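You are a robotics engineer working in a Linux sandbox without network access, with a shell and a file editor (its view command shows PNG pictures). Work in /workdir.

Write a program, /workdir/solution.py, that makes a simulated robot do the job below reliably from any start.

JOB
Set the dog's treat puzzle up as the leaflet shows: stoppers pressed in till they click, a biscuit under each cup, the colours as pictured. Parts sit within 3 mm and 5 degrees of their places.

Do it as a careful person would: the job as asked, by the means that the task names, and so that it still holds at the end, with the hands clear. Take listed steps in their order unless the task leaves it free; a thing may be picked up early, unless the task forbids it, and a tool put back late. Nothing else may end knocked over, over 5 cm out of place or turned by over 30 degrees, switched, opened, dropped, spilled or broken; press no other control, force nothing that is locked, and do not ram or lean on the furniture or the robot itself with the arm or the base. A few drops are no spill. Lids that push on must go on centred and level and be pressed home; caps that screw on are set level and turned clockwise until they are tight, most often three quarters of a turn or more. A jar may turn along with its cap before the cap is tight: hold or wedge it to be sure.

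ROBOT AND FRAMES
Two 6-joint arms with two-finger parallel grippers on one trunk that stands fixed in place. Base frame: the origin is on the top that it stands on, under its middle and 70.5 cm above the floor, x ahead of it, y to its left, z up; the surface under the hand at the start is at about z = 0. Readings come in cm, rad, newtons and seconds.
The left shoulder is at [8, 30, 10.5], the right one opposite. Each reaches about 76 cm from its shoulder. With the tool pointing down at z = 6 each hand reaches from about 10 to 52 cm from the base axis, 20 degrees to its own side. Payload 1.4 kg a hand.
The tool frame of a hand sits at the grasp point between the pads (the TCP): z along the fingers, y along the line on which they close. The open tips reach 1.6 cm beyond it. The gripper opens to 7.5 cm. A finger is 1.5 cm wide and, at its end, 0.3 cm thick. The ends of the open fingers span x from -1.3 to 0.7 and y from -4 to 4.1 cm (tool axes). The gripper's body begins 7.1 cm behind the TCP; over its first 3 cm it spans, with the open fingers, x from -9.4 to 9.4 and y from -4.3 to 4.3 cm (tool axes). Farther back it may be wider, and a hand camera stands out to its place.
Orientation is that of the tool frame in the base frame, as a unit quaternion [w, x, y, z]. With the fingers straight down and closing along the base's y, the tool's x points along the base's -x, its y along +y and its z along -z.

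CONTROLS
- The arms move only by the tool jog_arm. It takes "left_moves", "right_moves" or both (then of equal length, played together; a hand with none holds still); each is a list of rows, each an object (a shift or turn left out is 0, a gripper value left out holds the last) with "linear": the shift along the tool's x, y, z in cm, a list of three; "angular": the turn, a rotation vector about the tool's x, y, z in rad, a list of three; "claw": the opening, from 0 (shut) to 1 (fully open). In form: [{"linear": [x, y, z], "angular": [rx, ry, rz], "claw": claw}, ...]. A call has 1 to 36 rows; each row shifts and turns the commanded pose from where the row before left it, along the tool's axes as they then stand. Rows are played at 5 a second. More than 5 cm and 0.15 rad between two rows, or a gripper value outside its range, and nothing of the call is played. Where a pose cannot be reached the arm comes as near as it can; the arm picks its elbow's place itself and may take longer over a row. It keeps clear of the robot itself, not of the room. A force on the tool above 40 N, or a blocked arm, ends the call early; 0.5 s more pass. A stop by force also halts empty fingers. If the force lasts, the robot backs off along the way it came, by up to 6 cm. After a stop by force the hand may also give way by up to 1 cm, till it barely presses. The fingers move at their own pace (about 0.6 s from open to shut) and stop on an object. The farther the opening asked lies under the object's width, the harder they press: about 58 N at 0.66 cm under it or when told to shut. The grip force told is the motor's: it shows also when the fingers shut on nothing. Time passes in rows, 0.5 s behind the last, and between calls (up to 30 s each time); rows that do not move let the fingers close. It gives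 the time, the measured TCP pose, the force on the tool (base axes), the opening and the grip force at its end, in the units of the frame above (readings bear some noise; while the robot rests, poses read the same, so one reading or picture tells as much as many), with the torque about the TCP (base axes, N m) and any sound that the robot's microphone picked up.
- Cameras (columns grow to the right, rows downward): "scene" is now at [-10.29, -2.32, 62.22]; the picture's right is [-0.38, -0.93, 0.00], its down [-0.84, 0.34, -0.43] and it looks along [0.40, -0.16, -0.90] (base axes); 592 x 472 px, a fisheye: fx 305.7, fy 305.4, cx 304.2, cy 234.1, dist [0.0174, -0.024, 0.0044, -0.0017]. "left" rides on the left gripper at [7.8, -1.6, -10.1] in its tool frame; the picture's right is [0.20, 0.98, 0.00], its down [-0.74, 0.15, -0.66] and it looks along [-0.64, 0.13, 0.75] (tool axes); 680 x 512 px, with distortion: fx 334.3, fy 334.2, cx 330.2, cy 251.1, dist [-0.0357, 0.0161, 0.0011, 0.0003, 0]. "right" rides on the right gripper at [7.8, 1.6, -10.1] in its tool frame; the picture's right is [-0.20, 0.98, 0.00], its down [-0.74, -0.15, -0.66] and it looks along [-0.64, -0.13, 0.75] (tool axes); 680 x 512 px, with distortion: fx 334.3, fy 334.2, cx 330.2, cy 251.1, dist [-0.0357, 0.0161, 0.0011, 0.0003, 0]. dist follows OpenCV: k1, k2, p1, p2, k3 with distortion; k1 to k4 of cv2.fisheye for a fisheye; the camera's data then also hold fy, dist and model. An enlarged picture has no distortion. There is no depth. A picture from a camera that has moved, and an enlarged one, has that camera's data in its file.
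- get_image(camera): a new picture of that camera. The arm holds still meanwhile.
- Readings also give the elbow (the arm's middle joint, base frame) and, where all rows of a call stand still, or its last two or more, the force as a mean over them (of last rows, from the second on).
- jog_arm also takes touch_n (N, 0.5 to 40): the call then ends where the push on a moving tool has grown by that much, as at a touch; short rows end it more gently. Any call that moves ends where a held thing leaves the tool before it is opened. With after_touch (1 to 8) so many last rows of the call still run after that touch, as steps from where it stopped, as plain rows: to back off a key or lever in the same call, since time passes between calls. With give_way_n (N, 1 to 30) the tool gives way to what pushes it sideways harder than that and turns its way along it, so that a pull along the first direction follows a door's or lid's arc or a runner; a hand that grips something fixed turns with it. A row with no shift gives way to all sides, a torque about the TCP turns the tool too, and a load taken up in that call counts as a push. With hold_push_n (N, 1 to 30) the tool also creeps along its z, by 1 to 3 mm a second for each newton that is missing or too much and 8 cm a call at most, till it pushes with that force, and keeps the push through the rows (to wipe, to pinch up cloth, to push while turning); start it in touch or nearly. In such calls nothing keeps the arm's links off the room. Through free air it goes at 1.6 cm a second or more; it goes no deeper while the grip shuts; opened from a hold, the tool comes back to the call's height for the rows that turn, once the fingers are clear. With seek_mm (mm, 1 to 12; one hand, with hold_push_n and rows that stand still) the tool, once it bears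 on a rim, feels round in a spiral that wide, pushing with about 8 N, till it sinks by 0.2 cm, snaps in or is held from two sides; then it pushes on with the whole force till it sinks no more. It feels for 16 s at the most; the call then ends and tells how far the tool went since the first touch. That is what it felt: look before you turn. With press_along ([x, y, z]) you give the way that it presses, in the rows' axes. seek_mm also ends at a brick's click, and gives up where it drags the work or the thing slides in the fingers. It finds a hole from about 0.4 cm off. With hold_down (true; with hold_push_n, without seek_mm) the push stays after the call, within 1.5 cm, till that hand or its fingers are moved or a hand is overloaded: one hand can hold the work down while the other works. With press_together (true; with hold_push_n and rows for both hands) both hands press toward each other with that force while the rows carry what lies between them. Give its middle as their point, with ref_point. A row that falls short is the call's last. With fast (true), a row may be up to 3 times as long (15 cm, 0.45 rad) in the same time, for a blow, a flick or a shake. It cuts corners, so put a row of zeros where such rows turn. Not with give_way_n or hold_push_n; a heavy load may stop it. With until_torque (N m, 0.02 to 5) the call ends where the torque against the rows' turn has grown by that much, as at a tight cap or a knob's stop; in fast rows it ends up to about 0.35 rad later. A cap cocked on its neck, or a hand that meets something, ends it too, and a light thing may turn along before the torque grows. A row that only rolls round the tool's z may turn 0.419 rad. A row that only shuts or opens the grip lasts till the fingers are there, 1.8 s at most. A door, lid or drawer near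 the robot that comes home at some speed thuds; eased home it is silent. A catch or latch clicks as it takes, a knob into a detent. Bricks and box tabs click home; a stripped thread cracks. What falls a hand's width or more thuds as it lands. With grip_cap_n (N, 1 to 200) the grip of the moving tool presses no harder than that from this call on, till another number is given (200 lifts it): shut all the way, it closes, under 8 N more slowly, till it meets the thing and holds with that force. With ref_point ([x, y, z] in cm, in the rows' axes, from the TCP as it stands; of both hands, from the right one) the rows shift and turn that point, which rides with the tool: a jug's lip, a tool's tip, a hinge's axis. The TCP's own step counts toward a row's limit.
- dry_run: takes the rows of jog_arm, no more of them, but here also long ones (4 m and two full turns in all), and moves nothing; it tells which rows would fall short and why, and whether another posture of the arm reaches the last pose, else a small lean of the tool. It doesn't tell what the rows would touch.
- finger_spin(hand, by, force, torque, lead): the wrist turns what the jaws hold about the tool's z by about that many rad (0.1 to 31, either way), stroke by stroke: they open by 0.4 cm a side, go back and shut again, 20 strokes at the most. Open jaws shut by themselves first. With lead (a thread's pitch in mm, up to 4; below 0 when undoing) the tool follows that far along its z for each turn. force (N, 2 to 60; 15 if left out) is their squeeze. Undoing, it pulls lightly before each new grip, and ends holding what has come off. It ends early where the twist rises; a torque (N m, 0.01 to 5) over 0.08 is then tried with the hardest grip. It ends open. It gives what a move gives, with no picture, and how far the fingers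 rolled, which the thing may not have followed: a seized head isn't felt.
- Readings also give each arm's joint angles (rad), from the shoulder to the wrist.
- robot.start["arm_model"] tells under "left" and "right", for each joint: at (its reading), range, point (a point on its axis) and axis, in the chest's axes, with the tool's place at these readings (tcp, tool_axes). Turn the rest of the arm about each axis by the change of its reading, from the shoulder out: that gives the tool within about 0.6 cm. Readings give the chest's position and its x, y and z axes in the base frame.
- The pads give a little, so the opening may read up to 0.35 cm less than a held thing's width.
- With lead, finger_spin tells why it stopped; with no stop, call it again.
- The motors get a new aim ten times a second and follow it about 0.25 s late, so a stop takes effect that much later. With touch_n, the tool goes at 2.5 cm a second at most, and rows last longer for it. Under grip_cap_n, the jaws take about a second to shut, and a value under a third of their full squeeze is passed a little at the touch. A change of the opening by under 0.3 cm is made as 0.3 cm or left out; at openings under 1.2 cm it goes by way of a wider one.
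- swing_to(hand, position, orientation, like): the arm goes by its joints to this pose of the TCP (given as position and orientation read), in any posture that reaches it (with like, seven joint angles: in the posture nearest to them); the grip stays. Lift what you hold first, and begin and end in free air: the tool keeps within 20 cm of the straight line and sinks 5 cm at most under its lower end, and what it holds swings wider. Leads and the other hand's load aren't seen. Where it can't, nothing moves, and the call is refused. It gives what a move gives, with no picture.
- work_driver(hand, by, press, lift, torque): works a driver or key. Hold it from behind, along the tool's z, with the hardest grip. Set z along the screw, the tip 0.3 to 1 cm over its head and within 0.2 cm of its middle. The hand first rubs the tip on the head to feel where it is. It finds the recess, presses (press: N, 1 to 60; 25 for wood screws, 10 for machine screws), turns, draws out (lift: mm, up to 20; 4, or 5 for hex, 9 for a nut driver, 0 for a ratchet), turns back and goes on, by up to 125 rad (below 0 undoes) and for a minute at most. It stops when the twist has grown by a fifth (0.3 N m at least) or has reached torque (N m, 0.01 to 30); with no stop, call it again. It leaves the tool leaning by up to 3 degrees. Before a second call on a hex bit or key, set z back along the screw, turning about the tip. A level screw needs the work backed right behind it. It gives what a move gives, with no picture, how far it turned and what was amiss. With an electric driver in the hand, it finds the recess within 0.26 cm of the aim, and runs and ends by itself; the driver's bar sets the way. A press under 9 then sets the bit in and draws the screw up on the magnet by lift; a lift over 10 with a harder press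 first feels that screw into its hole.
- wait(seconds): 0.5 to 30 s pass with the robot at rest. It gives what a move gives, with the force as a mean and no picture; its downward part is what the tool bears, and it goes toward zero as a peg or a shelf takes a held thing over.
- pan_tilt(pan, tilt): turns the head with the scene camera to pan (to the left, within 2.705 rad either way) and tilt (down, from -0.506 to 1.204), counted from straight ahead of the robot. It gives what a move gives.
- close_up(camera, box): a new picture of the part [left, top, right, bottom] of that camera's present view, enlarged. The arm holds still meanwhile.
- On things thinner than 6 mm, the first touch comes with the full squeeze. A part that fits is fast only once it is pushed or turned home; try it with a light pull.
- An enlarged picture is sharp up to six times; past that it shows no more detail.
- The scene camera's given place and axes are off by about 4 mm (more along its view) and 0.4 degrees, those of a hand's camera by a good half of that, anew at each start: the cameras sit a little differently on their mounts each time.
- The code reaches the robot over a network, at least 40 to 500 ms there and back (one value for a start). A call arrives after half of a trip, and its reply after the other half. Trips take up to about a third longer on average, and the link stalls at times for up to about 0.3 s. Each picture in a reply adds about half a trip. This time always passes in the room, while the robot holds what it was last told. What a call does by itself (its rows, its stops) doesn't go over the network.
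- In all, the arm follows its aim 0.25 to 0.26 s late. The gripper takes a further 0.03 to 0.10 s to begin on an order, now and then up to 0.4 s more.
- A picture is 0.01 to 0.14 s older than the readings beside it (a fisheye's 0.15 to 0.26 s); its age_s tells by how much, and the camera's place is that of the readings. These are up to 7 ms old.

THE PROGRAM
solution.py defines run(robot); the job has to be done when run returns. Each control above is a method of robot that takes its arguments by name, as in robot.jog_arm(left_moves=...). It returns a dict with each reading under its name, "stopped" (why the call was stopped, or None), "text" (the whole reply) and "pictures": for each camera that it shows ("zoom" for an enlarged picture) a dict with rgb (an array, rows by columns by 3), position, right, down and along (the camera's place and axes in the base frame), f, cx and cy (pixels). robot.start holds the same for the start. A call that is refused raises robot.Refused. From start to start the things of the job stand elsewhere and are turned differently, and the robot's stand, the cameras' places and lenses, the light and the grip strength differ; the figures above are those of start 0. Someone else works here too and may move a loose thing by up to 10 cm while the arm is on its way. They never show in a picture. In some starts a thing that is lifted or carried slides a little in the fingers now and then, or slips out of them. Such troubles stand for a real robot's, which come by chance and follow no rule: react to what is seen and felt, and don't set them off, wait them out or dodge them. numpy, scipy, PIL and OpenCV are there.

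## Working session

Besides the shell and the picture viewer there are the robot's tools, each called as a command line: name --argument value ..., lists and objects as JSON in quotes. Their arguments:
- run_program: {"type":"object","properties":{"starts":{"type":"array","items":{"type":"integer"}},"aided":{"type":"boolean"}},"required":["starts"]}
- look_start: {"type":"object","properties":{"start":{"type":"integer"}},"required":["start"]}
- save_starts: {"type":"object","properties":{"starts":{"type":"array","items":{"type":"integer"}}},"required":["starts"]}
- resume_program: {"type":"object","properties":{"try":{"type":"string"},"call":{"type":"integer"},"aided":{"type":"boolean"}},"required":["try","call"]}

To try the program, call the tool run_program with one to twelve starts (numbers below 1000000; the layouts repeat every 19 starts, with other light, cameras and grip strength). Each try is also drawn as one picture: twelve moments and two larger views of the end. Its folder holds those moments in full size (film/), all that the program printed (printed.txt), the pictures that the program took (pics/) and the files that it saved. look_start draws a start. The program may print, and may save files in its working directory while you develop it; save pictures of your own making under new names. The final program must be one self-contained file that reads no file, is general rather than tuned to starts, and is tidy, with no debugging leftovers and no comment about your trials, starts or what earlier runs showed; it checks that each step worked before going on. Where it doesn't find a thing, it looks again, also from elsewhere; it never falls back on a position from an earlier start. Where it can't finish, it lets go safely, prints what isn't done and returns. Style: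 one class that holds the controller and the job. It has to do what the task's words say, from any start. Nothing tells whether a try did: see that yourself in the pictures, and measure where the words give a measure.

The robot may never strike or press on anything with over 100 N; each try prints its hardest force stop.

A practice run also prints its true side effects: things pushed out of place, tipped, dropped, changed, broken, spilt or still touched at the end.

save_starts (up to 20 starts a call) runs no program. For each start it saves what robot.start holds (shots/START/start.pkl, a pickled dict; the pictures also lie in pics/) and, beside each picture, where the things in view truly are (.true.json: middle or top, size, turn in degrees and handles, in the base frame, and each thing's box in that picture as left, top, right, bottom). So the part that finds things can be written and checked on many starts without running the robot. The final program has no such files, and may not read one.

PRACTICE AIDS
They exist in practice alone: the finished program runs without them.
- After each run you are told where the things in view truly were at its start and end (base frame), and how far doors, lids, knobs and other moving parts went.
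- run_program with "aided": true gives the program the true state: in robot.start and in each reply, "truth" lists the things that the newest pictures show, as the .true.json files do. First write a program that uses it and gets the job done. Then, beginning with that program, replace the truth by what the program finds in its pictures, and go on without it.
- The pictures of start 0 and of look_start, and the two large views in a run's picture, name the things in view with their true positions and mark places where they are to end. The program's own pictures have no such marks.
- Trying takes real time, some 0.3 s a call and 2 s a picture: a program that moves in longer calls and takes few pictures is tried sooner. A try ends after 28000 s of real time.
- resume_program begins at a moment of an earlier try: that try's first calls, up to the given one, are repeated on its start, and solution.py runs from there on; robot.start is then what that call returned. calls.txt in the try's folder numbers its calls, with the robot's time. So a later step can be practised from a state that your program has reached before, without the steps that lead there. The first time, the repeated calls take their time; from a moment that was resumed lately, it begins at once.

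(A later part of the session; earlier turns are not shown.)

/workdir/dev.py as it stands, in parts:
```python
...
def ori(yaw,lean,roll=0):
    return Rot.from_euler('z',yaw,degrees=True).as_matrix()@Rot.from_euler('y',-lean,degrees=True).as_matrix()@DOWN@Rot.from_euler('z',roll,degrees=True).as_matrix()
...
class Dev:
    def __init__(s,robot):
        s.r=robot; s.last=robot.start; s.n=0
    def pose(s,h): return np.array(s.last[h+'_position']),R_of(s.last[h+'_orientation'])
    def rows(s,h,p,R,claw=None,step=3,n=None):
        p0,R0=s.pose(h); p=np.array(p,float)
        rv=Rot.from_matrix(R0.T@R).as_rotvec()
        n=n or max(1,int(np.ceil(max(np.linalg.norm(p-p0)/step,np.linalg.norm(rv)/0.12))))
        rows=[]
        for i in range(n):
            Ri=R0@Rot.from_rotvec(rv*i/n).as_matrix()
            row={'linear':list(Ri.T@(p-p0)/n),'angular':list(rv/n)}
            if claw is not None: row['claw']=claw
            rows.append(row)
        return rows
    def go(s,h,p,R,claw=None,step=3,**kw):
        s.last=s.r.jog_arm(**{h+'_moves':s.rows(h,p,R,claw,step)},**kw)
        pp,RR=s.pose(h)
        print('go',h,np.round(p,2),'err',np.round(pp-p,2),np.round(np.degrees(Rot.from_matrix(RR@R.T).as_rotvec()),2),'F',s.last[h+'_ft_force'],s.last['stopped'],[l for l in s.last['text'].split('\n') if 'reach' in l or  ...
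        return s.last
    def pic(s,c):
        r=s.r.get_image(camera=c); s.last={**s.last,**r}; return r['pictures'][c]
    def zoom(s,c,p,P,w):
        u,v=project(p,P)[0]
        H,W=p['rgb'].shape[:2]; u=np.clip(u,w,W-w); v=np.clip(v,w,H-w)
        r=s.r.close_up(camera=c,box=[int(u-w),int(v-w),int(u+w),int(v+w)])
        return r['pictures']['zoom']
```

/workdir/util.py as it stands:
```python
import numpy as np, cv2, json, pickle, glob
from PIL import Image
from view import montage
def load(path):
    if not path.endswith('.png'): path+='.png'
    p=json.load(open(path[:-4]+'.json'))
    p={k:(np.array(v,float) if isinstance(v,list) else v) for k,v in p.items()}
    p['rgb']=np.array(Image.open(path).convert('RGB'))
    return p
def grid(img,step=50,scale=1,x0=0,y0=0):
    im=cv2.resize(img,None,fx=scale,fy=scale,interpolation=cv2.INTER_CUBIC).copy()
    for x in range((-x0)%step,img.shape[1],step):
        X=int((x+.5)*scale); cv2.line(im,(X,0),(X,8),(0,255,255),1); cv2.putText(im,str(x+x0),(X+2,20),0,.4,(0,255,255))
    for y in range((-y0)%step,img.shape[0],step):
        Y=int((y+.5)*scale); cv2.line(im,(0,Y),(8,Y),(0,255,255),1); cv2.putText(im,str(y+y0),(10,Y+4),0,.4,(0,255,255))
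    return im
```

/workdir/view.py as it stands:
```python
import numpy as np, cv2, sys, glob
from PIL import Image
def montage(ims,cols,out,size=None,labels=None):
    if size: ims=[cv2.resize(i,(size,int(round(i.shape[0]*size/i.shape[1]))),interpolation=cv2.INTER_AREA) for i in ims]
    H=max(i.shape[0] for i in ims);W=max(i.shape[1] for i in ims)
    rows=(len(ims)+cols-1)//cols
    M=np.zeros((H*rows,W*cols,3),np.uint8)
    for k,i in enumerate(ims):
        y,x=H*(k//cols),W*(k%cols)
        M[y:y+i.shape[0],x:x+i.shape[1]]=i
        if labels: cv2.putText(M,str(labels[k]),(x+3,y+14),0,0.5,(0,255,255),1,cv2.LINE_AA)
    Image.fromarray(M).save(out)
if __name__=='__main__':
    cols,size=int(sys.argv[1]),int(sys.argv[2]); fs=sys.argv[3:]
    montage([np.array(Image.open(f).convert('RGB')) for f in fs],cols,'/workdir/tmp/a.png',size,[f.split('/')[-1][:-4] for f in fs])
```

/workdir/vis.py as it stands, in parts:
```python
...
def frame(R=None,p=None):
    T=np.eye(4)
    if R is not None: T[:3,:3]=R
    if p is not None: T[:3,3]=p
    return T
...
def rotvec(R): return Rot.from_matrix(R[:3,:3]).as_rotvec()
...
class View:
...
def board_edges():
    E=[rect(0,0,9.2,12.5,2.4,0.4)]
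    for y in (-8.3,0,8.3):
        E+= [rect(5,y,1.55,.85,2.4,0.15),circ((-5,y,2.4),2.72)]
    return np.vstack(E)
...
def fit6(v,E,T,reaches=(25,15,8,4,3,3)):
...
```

```bash
cd /workdir; python3 - <<'EOF'
from util import *; from vis import *
np.set_printoptions(precision=2,suppress=True,linewidth=200)
start,LOG=pickle.load(open(sorted(glob.glob('runs/*/log.pkl'))[-1],'rb'))
B=frame(rz(7.9),[29.7,-8.5,0]); E=board_edges(); T0=None
v0=View(start['pictures']['right']); tool0=frame(Rot.from_quat(np.roll(start['right_orientation'],-1)).as_matrix(),start['right_position']); X=inv(v0.read)@tool0
for tag,r in LOG:
    v=View(r['pictures']['right']); v.T=frame(rz(-2.4))@frame(p=-v.read[:3,3])@v.read; v.T[:3,3]=v.read[:3,3]+[-.2,.5,-.7]
    T,rms,n,w=fit6(v,E,B)
    true=B@inv(T)@v.T@X; rd=v.read@X
    if T0 is None: T0,R0=true,rd; q0=np.array(r['right_joint angles'])
    a=inv(R0)@rd; b=inv(T0)@true
    print('%-16s'%tag,'read',a[:3,3],np.degrees(rotvec(a)),'true-read',b[:3,3]-a[:3,3],np.degrees(rotvec(b)-rotvec(a)),((np.array(r['right_joint angles'])-q0)*1000).round().astype(int)[[0,1,3,4,5,6]],r['right_ft_force'])
EOF
```

```text
arrive           read [0. 0. 0.] [0. 0. 0.] true-read [0. 0. 0.] [0. 0. 0.] [0 0 0 0 0 0] [1.6, 0.9, 0.6]
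zero             read [ 0.   -0.    0.01] [ 0.01  0.01 -0.  ] true-read [ 0.   -0.   -0.01] [-0.02 -0.02 -0.01] [0 2 0 0 0 0] [1.0, 0.4, 0.8]
wait             read [ 0.02 -0.    0.01] [ 0.02  0.02 -0.  ] true-read [-0.   -0.01 -0.  ] [-0.    0.   -0.01] [0 2 2 0 0 0] [0.0, 1.5, 1.4]
[0.1, 0, 0]      read [ 0.02 -0.01  0.01] [ 0.02  0.03 -0.  ] true-read [-0. -0. -0.] [-0.02 -0.   -0.01] [0 2 2 0 0 0] [1.0, 1.1, 0.3]
[0.1, 0, 0]      read [ 0.17 -0.01  0.06] [ 0.04  0.06 -0.08] true-read [-0.04 -0.08 -0.  ] [-0.    0.    0.06] [ 2 -3  9 -3  0  0] [0.0, 1.1, 0.3]
[0.1, 0, 0]      read [ 0.26 -0.07 -0.01] [ 0.    0.01 -0.1 ] true-read [-0.04 -0.07  0.01] [0.02 0.03 0.08] [ 2 -8 14 -3  0  0] [1.2, 0.7, 0.2]
[0.1, 0, 0]      read [ 0.36 -0.03  0.05] [ 0.02  0.07 -0.15] true-read [-0.04 -0.09 -0.  ] [0.02 0.   0.07] [ 4 -8 17 -5  0  2] [0.3, 0.3, -0.3]
[0.1, 0, 0]      read [ 0.49 -0.1   0.09] [ 0.02  0.08 -0.17] true-read [-0.04 -0.1   0.  ] [ 0.01 -0.    0.09] [  4 -15  26  -9   0   2] [0.7, 0.8, 0.4]
[0.1, 0, 0]      read [ 0.58 -0.09  0.14] [ 0.05  0.13 -0.18] true-read [-0.02 -0.08  0.  ] [-0.   -0.01  0.08] [  6 -17  31 -10   0   3] [1.1, 0.7, -0.7]
[-0.1, 0, 0]     read [ 0.59 -0.07  0.14] [ 0.05  0.13 -0.18] true-read [-0.02 -0.09  0.  ] [-0.02 -0.02  0.08] [  7 -17  31 -10   0   5] [0.1, 0.0, -0.6]
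[-0.1, 0, 0]     read [ 0.52 -0.01  0.06] [-0.06 -0.04 -0.15] true-read [-0.03 -0.09 -0.01] [-0.04 -0.03  0.06] [  7 -15  28  -9   0   5] [0.3, 0.6, 0.6]
[-0.1, 0, 0]     read [ 0.37  0.02 -0.02] [-0.16 -0.24 -0.06] true-read [-0.01 -0.04 -0.01] [-0.06 -0.01 -0.  ] [  6 -14  21  -9   0   3] [-0.4, -1.0, 0.4]
[-0.1, 0, 0]     read [0.23 0.03 0.  ] [-0.2  -0.28  0.05] true-read [ 0.04  0.02 -0.02] [-0.03 -0.01 -0.1 ] [  4 -12  17  -9   0   3] [0.2, 0.0, -0.6]
[-0.1, 0, 0]     read [ 0.14  0.1  -0.  ] [-0.21 -0.32  0.03] true-read [ 0.03  0.02 -0.02] [-0.06 -0.02 -0.09] [ 4 -7 12 -9  0  3] [-0.7, 0.3, -0.5]
[-0.1, 0, 0]     read [ 0.14  0.1  -0.  ] [-0.21 -0.33  0.03] true-read [ 0.03  0.01 -0.02] [-0.07  0.   -0.08] [ 4 -8 12 -9  0  3] [-0.7, 0.4, -0.8]
[-0.1, 0, 0]     read [-0.01  0.05 -0.01] [-0.23 -0.39 -0.03] true-read [ 0.06  0.07 -0.02] [-0.07 -0.02 -0.14] [ 0 -5  7 -9  0  0] [-0.3, -0.1, 0.0]
[-0.1, 0, 0]     read [-0.09  0.12 -0.02] [-0.22 -0.36 -0.01] true-read [ 0.06  0.05 -0.03] [-0.08 -0.05 -0.17] [ 0  0  2 -5  0  0] [-0.9, -2.0, -1.4]
[0, 0.1, 0]      read [-0.09  0.12 -0.02] [-0.22 -0.37 -0.01] true-read [ 0.05  0.05 -0.04] [-0.07 -0.03 -0.16] [ 0 -2  2 -5  0  0] [-0.1, -1.1, -0.1]
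[0, 0.1, 0]      read [-0.19  0.18 -0.04] [-0.03 -0.1  -0.08] true-read [ 0.06  0.05 -0.  ] [-0.06 -0.05 -0.12] [  4   9 -12   4   0   0] [-0.7, -0.4, -0.1]
[0, 0.1, 0]      read [-0.16  0.3  -0.05] [-0.07 -0.1  -0.24] true-read [-0.03 -0.04 -0.  ] [-0.03 -0.01  0.06] [  6  11 -14   4   0   2] [0.1, -0.2, -0.1]
[0, 0.1, 0]      read [-0.19  0.38 -0.05] [-0.07 -0.09 -0.25] true-read [-0.02 -0.06 -0.  ] [-0.03 -0.03  0.09] [  7  14 -18   5   0   3] [-0.1, -0.5, 0.1]
[0, 0.1, 0]      read [-0.15  0.5  -0.06] [-0.11 -0.1  -0.29] true-read [ 0.   -0.08 -0.01] [-0.02 -0.03  0.09] [ 11  14 -18   5   0   5] [0.5, 0.0, 0.1]
[0, 0.1, 0]      read [-0.15  0.54 -0.07] [-0.09 -0.05 -0.29] true-read [ 0.   -0.07 -0.  ] [-0.   -0.04  0.1 ] [ 11  16 -21   7   0   7] [-1.4, -1.0, -0.1]
[0, -0.1, 0]     read [-0.16  0.54 -0.07] [-0.09 -0.06 -0.28] true-read [ 0.01 -0.07 -0.01] [-0.01 -0.04  0.09] [ 11  16 -21   7   0   7] [-1.1, -1.5, -1.1]
[0, -0.1, 0]     read [-0.19  0.49 -0.07] [-0.07 -0.05 -0.2 ] true-read [ 0.04 -0.02 -0.02] [-0.02 -0.03  0.01] [  9  16 -21   7   0   5] [-0.8, 0.1, -0.9]
[0, -0.1, 0]     read [-0.19  0.44 -0.06] [-0.07 -0.05 -0.15] true-read [0.05 0.02 0.01] [-0.03 -0.01 -0.05] [  7  16 -19   5   0   5] [1.2, 0.1, 1.5]
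[0, -0.1, 0]     read [-0.14  0.37  0.05] [ 0.05  0.11 -0.16] true-read [ 0.08  0.05 -0.03] [-0.03 -0.02 -0.13] [  6  16 -16   5   0   3] [0.1, 0.6, -0.4]
[0, -0.1, 0]     read [-0.09  0.25  0.09] [ 0.16  0.23 -0.19] true-read [0.06 0.03 0.  ] [-0.03 -0.01 -0.15] [  6  14 -12   5   0   2] [1.4, 1.6, 0.8]
[0, -0.1, 0]     read [-0.04  0.18  0.08] [ 0.17  0.26 -0.22] true-read [ 0.07  0.04 -0.01] [-0.01 -0.04 -0.15] [ 4 11 -9  5  0  0] [-0.3, 0.5, 0.5]
[0, -0.1, 0]     read [0.02 0.09 0.06] [ 0.19  0.23 -0.21] true-read [ 0.06  0.05 -0.01] [-0.06 -0.   -0.16] [ 2  7 -5  5  0  0] [-0.4, 0.7, 0.9]
[0, -0.1, 0]     read [-0.02  0.03  0.07] [ 0.22  0.24 -0.19] true-read [ 0.07  0.06 -0.01] [-0.04 -0.   -0.14] [ 0  7 -5  5  0 -2] [-0.4, -0.3, -0.2]
[0, 0, 0.1]      read [-0.04 -0.04  0.07] [ 0.23  0.25 -0.18] true-read [ 0.05  0.06 -0.01] [-0.03 -0.03 -0.14] [-1  7 -5  5  0 -4] [0.3, 1.4, 0.8]
[0, 0, 0.1]      read [-0.14  0.    0.13] [ 0.1   0.05 -0.16] true-read [ 0.06  0.07 -0.01] [-0.03 -0.02 -0.16] [-1  9 -4 -2  0 -4] [0.6, 1.0, 1.4]
[0, 0, 0.1]      read [-0.12 -0.07  0.24] [ 0.16  0.12 -0.17] true-read [ 0.04  0.06 -0.01] [-0.03 -0.04 -0.13] [-3  7  2 -3  0 -5] [0.3, -0.3, 0.3]
[0, 0, 0.1]      read [-0.17 -0.08  0.29] [ 0.12  0.04 -0.16] true-read [ 0.07  0.07 -0.  ] [-0.02 -0.01 -0.17] [-5  7  3 -7  0 -7] [1.5, 1.9, 0.7]
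[0, 0, 0.1]      read [-0.1  -0.09  0.36] [ 0.17  0.14 -0.18] true-read [0.05 0.05 0.01] [-0.02 -0.02 -0.15] [-5  7  7 -9  0 -7] [0.6, 0.8, 0.8]
[0, 0, 0.1]      read [-0.2  -0.08  0.5 ] [ 0.09 -0.03 -0.16] true-read [ 0.06  0.05 -0.03] [-0.04 -0.04 -0.14] [ -7   9  10 -15   0  -9] [1.0, 0.6, 1.2]
[0, 0, -0.1]     read [-0.17 -0.06  0.5 ] [ 0.08 -0.03 -0.21] true-read [ 0.03  0.03 -0.03] [-0.03 -0.04 -0.09] [ -5   7  10 -15   0  -9] [0.2, 1.0, 0.1]
[0, 0, -0.1]     read [-0.17 -0.06  0.5 ] [ 0.08 -0.03 -0.21] true-read [ 0.03  0.03 -0.02] [-0.01 -0.04 -0.08] [ -5   7  10 -15   0  -9] [-0.5, 0.0, -0.3]
[0, 0, -0.1]     read [-0.17 -0.09  0.5 ] [ 0.12  0.03 -0.18] true-read [ 0.05  0.04 -0.03] [-0.04 -0.03 -0.12] [ -7   7  10 -15   0  -9] [-0.8, -0.5, -0.2]
[0, 0, -0.1]     read [-0.14 -0.12  0.41] [ 0.17  0.09 -0.18] true-read [ 0.04  0.04 -0.03] [-0.03 -0.04 -0.15] [ -5   9   7 -10   0  -9] [-1.4, -1.7, -1.7]
[0, 0, -0.1]     read [-0.13 -0.14  0.29] [ 0.23  0.17 -0.19] true-read [ 0.05  0.04 -0.01] [-0.01 -0.01 -0.12] [-5  9  3 -5  0 -9] [-1.9, -1.2, -1.2]
[0, 0, -0.1]     read [-0.13 -0.12  0.19] [ 0.19  0.17 -0.2 ] true-read [ 0.02  0.03 -0.02] [-0.02 -0.07 -0.12] [-7  7 -2  0  0 -9] [-1.4, -0.9, -0.3]
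[0, 0, -0.1]     read [-0.18 -0.1   0.04] [ 0.17  0.1  -0.19] true-read [ 0.03  0.01 -0.01] [-0.03 -0.05 -0.12] [-5  9 -7  4  0 -9] [-1.0, -0.3, -0.3]
[0, 0, -0.1]     read [-0.16 -0.11  0.02] [ 0.2   0.14 -0.21] true-read [0.02 0.01 0.  ] [-0.01 -0.01 -0.11] [-7  9 -7  5  0 -9] [-1.7, 0.0, -0.9]
a[0, 0, 0.01]    read [-0.16 -0.12 -0.08] [-0.    0.    0.03] true-read [0.03 0.02 0.  ] [ 0.   -0.05 -0.17] [-7  4 -5  4 -2 -5] [0.1, 0.3, 0.3]
a[0, 0, 0.01]    read [-0.07 -0.17 -0.1 ] [0.18 0.22 0.63] true-read [ 0.02  0.05 -0.02] [-0.03 -0.07 -0.2 ] [-7  4 -7 11  0  5] [0.0, -0.9, 0.0]
a[0, 0, 0.01]    read [-0.15 -0.18 -0.09] [0.09 0.15 1.27] true-read [ 0.02  0.05 -0.02] [ 0.04 -0.04 -0.23] [-10   4  -7   7  -2  12] [0.6, 0.7, 0.8]
a[0, 0, 0.01]    read [-0.15 -0.18 -0.09] [0.1  0.15 1.27] true-read [ 0.02  0.05 -0.02] [ 0.03 -0.04 -0.22] [-10   4  -7   9  -2  12] [0.3, 0.0, -0.1]
a[0, 0, -0.01]   read [-0.15 -0.18 -0.09] [0.1  0.15 1.27] true-read [ 0.02  0.05 -0.02] [ 0.03 -0.03 -0.22] [-10   4  -7   9  -2  12] [-0.5, -0.1, 0.3]
a[0, 0, -0.01]   read [-0.12 -0.16 -0.11] [0.13 0.19 1.1 ] true-read [ 0.    0.01 -0.02] [ 0.03 -0.06 -0.09] [-8  4 -7  9 -2 10] [-0.7, -0.7, -0.6]
a[0, 0, -0.01]   read [-0.12 -0.15 -0.12] [0.25 0.06 0.7 ] true-read [-0.02 -0.05  0.01] [ 0.02 -0.02  0.06] [-5  4 -7  9  2  7] [0.2, -0.4, -1.1]
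a[0, 0, -0.01]   read [-0.19 -0.19 -0.17] [ 0.15  0.02 -0.02] true-read [-0.01 -0.04 -0.01] [ 0.02 -0.06  0.01] [ -7   4 -11  11   0  -7] [0.7, -0.3, -0.6]
a[0, 0, -0.01]   read [-0.16 -0.19 -0.18] [ 0.15 -0.01 -0.42] true-read [-0.04 -0.06 -0.  ] [ 0.04 -0.05  0.1 ] [ -5   4 -11  11   2 -12] [-1.2, -0.4, -0.8]
```

```bash
cd /workdir; python3 - <<'EOF'
s=open('dev.py').read()
s=s.replace("s.r=robot; s.last=robot.start; s.n=0","s.r=robot; s.last=robot.start; s.n=0; s.cmd={h:s.pose(h) for h in ('left','right')}")
s=s.replace("p0,R0=s.pose(h); p=np.array(p,float)","p0,R0=s.cmd[h]; p=np.array(p,float); s.cmd[h]=(p,R)")
s+='''    def grip(s,h,c,**kw):
        s.last=s.r.jog_arm(**{h+'_moves':[{'claw':c},{},{}]},**kw); print('grip',h,c,s.last[h+'_finger_gap'],s.last[h+'_gripper_force'],s.last[h+'_ft_force'],s.last['stopped'])
'''
open('dev.py','w').write(s)
EOF
cat dev.py > solution.py; cat >> solution.py <<'EOF'
LOG=[]
def run(robot):
    d=Dev(robot)
    def shot(h,tag,zs=()):
        p=d.pic(h)
        LOG.append((tag,h,{k:v for k,v in d.last.items()}))
        for P,w in zs:
            z=d.zoom(h,p,P,w); LOG.append((tag,'zoom',{'pictures':{'zoom':z}}))
    fix=Rot.from_euler('z',2.4,degrees=True).as_matrix()
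    d.go('right',[39.7,-29.7,22],ori(0,20))
    d.go('left',[34,29.7,22],ori(0,20))
    d.go('left',[24,10,14],ori(-75,20))
    d.go('right',[28,-16,15],ori(0,0))
    shot('left','grip',[([28,-16,20],120)]); shot('scene','grip',[([28,-16,20],60)])
    d.go('right',[28,-16,19],ori(0,25))
    d.go('right',[30,-34.6,21],fix@ori(-1,25),claw=0.6)
    d.go('right',[31,-34.6,13],fix@ori(-1,25))
    d.go('right',[36,-34.6,10],fix@ori(-1,25),step=1.5); shot('right','pre')
    d.grip('right',0); shot('right','held')
    d.go('right',[36,-34.6,15],fix@ori(-1,25),step=1); shot('right','lifted',[([36,-34.5,6],60)])
    print(d.last['truth'][:4])
    d.go('right',[36,-20,17],fix@ori(-1,25))
    d.go('right',[32,-12,17],fix@ori(-1,25))
    shot('right','c'); shot('left','side',[([32,-12,9],57),([32,-12,19],70)]);  shot('scene','grip',[([32,-12,15],60)])
    print(d.last['truth'][:4])
    d.go('right',[32,-12,17],fix@ori(70,25))
    shot('right','c'); shot('left','side',[([32,-12,9],57),([32,-12,19],70)]);  shot('scene','grip',[([32,-12,15],60)])
    pickle.dump((robot.start,LOG),open('log.pkl','wb'))
EOF
```

```text
(no output)
```

run_program --starts '[0]' --aided true

```text
start 0: the program ran to its end; ended at 28 s after 33 calls; force stops 0; side effects: tp upright0 is still touched; picture: runs/009_start0/film.png
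truly, at the start (base frame, cm): puzzle board middle [29.7, -8.5, 1.2], turned -82.0 degrees; puzzle upright middle [36.0, -34.5, 7.6], turned -91.0 degrees; puzzle upright middle [35.9, -42.0, 7.6], turned -91.0 degrees; puzzle upright middle [35.8, -49.5, 7.6], turned -91.0 degrees; treat bottle middle [26.0, -35.7, 4.7], turned -91.0 degrees; treat bottle middle [25.9, -48.1, 4.7], turned -91.0 degrees; dog biscuit middle [23.2, 35.0, 1.3], turned -84.0 degrees; hiding cup middle [35.5, 27.2, 3.3], turned -84.0 degrees; dog biscuit middle [23.8, 28.8, 1.3], turned -84.0 degrees; hiding cup middle [36.3, 18.9, 3.3], turned -84.0 degrees; dog biscuit middle [24.4, 22.7, 1.3], turned -84.0 degrees; hiding cup middle [34.7, 35.5, 3.3], turned -84.0 degrees; bottle stopper middle [23.5, 14.9, 1.4], turned -84.0 degrees; bottle stopper middle [30.9, 13.2, 1.4], turned -84.0 degrees; treat tray middle [29.8, 24.1, 0.6], turned -84.0 degrees; treat puzzle leaflet middle [53.7, 18.8, 13.3], turned -90.0 degrees
truly, at the end (base frame, cm): puzzle board middle [29.7, -8.5, 1.2], turned -82.0 degrees; puzzle upright middle [31.5, -11.9, 14.6], turned -21.0 degrees; puzzle upright middle [35.9, -42.0, 7.6], turned -91.0 degrees; puzzle upright middle [35.8, -49.5, 7.6], turned -91.0 degrees; treat bottle middle [26.0, -35.7, 4.7], turned -91.0 degrees; treat bottle middle [25.9, -48.1, 4.7], turned -91.0 degrees; dog biscuit middle [23.2, 35.0, 1.3], turned -84.0 degrees; hiding cup middle [35.5, 27.2, 3.3], turned -84.0 degrees; dog biscuit middle [23.8, 28.8, 1.3], turned -84.0 degrees; hiding cup middle [36.3, 18.9, 3.3], turned -84.0 degrees; dog biscuit middle [24.4, 22.7, 1.3], turned -84.0 degrees; hiding cup middle [34.7, 35.5, 3.3], turned -84.0 degrees; bottle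 stopper middle [23.5, 14.9, 1.4], turned -84.0 degrees; bottle stopper middle [30.9, 13.2, 1.4], turned -84.0 degrees; treat tray middle [29.8, 24.1, 0.6], turned -84.0 degrees; treat puzzle leaflet middle [53.7, 18.8, 13.3], turned -90.0 degrees
go right [ 39.7 -29.7  22. ] err [ 0.06 -0.02 -0.08] [0.   0.55 0.  ] F [-1.1, -0.5, -0.1] None []
go left [34.  29.7 22. ] err [ 0.08 -0.11  0.08] [ 0.04  0.3  -0.23] F [0.3, 0.6, 1.0] None []
go left [24 10 14] err [0.04 0.09 0.35] [-0.18 -0.4   0.67] F [0.0, 0.2, 0.6] None []
go right [ 28 -16  15] err [0.12 0.05 0.16] [-0.11 -0.69  0.11] F [0.3, -1.1, 0.3] None []
go right [ 28 -16  19] err [ 0.07  0.09 -0.11] [-0.16  0.63  0.2 ] F [0.9, -0.4, -0.2] None []
go right [ 30.  -34.6  21. ] err [-0.12  0.16 -0.07] [-0.36 -0.19 -0.31] F [-0.4, 0.6, -1.1] None []
go right [ 31.  -34.6  13. ] err [0.03 0.1  0.04] [-0.27 -0.19 -0.17] F [0.8, 0.4, 0.5] None []
go right [ 36.  -34.6  10. ] err [-0.15  0.04 -0.25] [0.03 0.29 0.02] F [-0.9, 0.6, -0.9] None []
grip right 0 1.52 57.8 [-0.6, -0.2, -0.6] None
go right [ 36.  -34.6  15. ] err [-0.16  0.05 -0.56] [0.14 0.99 0.04] F [-1.9, 0.2, -1.9] None []
[{'name': 'puzzle board', 'centre': [29.7, -8.5, 1.2], 'size': [25.0, 18.4, 2.4], 'yaw': -82.0, 'tilt': 0, 'foot_top_z': [0.0, 2.4]}, {'name': 'puzzle upright', 'centre': [35.9, -34.6, 12.2], 'size': [1.6, 4.0, 14.2], 'yaw': -92.0, 'tilt': 1, 'foot_top_z': [5.1, 19.4]}, {'name': 'puzzle upright', 'centre': [35.9, -42.0, 7.6], 'size': [1.6, 4.0, 14.2], 'yaw': -91.0, 'tilt': 0, 'foot_top_z': [0.5, 14.7]}, {'name': 'puzzle upright', 'centre': [35.8, -49.5, 7.6], 'size': [1.6, 4.0, 14.2], 'yaw': -91.0, 'tilt': 0, 'foot_top_z': [0.5, 14.7]}]
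go right [ 36 -20  17] err [-0.2  -0.27 -0.28] [0.12 0.52 0.15] F [-0.3, -0.5, -1.0] None []
go right [ 32 -12  17] err [-0.07 -0.28 -0.02] [0.12 0.52 0.15] F [1.2, -0.3, -0.4] None []
[{'name': 'puzzle board', 'centre': [29.7, -8.5, 1.2], 'size': [25.0, 18.4, 2.4], 'yaw': -82.0, 'tilt': 0, 'foot_top_z': [0.0, 2.4]}, {'name': 'puzzle upright', 'centre': [32.1, -12.2, 14.8], 'size': [1.6, 4.0, 14.2], 'yaw': -91.0, 'tilt': 1, 'foot_top_z': [7.7, 22.0]}, {'name': 'puzzle upright', 'centre': [35.9, -42.0, 7.6], 'size': [1.6, 4.0, 14.2], 'yaw': -91.0, 'tilt': 0, 'foot_top_z': [0.5, 14.7]}, {'name': 'puzzle upright', 'centre': [35.8, -49.5, 7.6], 'size': [1.6, 4.0, 14.2], 'yaw': -91.0, 'tilt': 0, 'foot_top_z': [0.5, 14.7]}]
go right [ 32 -12  17] err [-0.12 -0.07 -0.17] [-0.32  0.2  -0.38] F [-1.1, -0.1, -1.9] None []
```

```bash
cd /workdir; R=$(ls -d runs/* | tail -1); cut -c1-200 $R/printed.txt; python3 view.py 5 350 $(ls $R/pics/*.png | sed -n '4,40p')
```

```text
go right [ 39.7 -29.7  22. ] err [ 0.06 -0.02 -0.08] [0.   0.55 0.  ] F [-1.1, -0.5, -0.1] None []
go left [34.  29.7 22. ] err [ 0.08 -0.11  0.08] [ 0.04  0.3  -0.23] F [0.3, 0.6, 1.0] None []
go left [24 10 14] err [0.04 0.09 0.35] [-0.18 -0.4   0.67] F [0.0, 0.2, 0.6] None []
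go right [ 28 -16  15] err [0.12 0.05 0.16] [-0.11 -0.69  0.11] F [0.3, -1.1, 0.3] None []
go right [ 28 -16  19] err [ 0.07  0.09 -0.11] [-0.16  0.63  0.2 ] F [0.9, -0.4, -0.2] None []
go right [ 30.  -34.6  21. ] err [-0.12  0.16 -0.07] [-0.36 -0.19 -0.31] F [-0.4, 0.6, -1.1] None []
go right [ 31.  -34.6  13. ] err [0.03 0.1  0.04] [-0.27 -0.19 -0.17] F [0.8, 0.4, 0.5] None []
go right [ 36.  -34.6  10. ] err [-0.15  0.04 -0.25] [0.03 0.29 0.02] F [-0.9, 0.6, -0.9] None []
grip right 0 1.52 57.8 [-0.6, -0.2, -0.6] None
go right [ 36.  -34.6  15. ] err [-0.16  0.05 -0.56] [0.14 0.99 0.04] F [-1.9, 0.2, -1.9] None []
[{'name': 'puzzle board', 'centre': [29.7, -8.5, 1.2], 'size': [25.0, 18.4, 2.4], 'yaw': -82.0, 'tilt': 0, 'foot_top_z': [0.0, 2.4]}, {'name': 'puzzle upright', 'centre': [35.9, -34.6, 12.2], 'size': 
go right [ 36 -20  17] err [-0.2  -0.27 -0.28] [0.12 0.52 0.15] F [-0.3, -0.5, -1.0] None []
go right [ 32 -12  17] err [-0.07 -0.28 -0.02] [0.12 0.52 0.15] F [1.2, -0.3, -0.4] None []
[{'name': 'puzzle board', 'centre': [29.7, -8.5, 1.2], 'size': [25.0, 18.4, 2.4], 'yaw': -82.0, 'tilt': 0, 'foot_top_z': [0.0, 2.4]}, {'name': 'puzzle upright', 'centre': [32.1, -12.2, 14.8], 'size': 
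go right [ 32 -12  17] err [-0.12 -0.07 -0.17] [-0.32  0.2  -0.38] F [-1.1, -0.1, -1.9] None []
```

View /workdir/tmp/a.png

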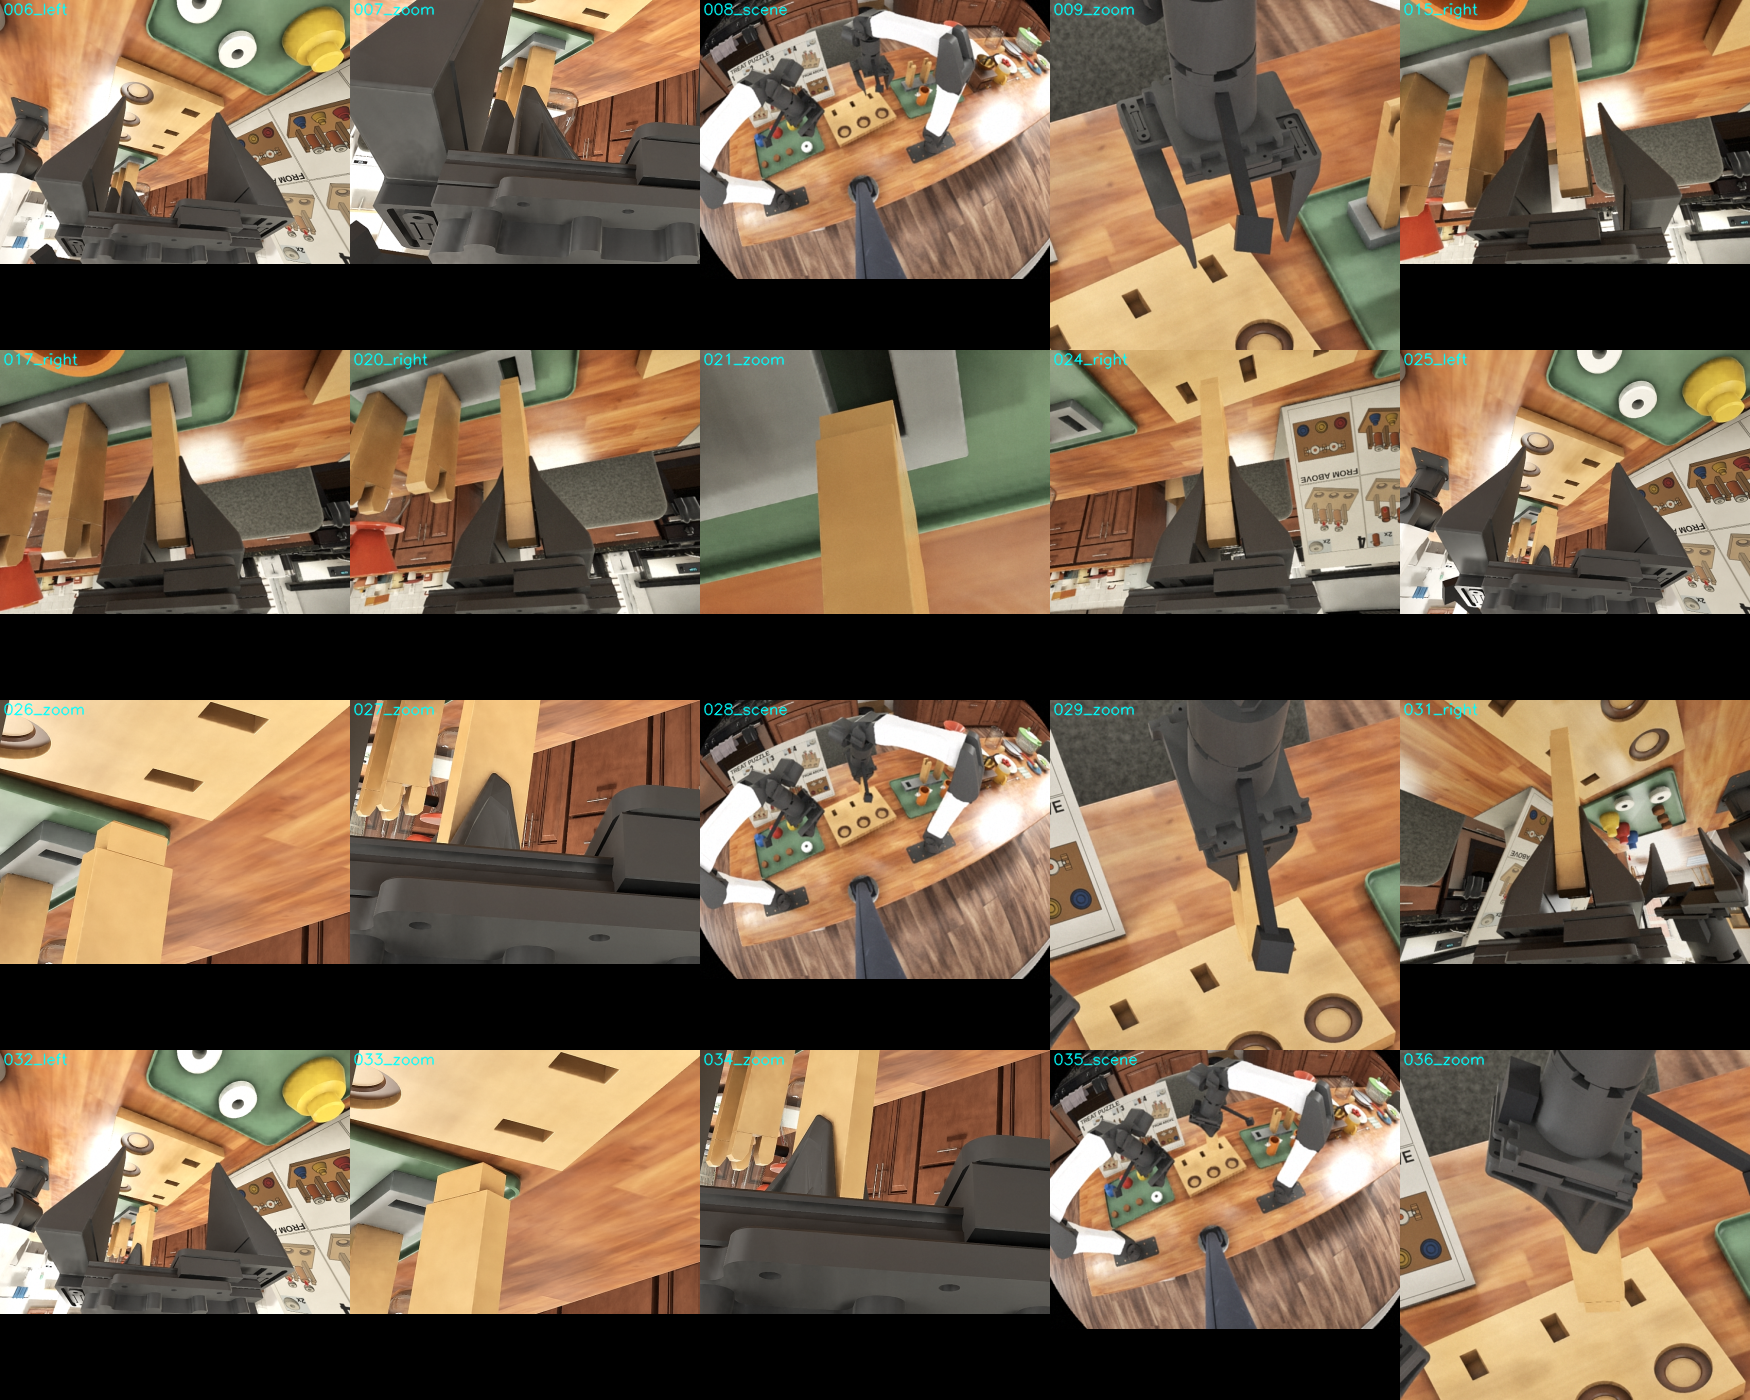

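```bash
cd /workdir; R=runs/009_start0; python3 - <<'EOF'
from util import *
R='runs/009_start0/pics/'
a=load(R+'026_zoom')['rgb'][190:400,130:360]; b=load(R+'033_zoom')['rgb'][180:390,130:360]; c=load('runs/007_start0/pics/018_zoom')['rgb'][210:420,230:460];
d=load('runs/007_start0/pics/012_zoom')['rgb'][200:410,300:530]
montage([grid(a,50,3,130,190),grid(b,50,3,130,180),grid(c,50,3,230,210),grid(d,50,3,300,200)],2,'tmp/a.png')
EOF
```

```text
(no output)
```

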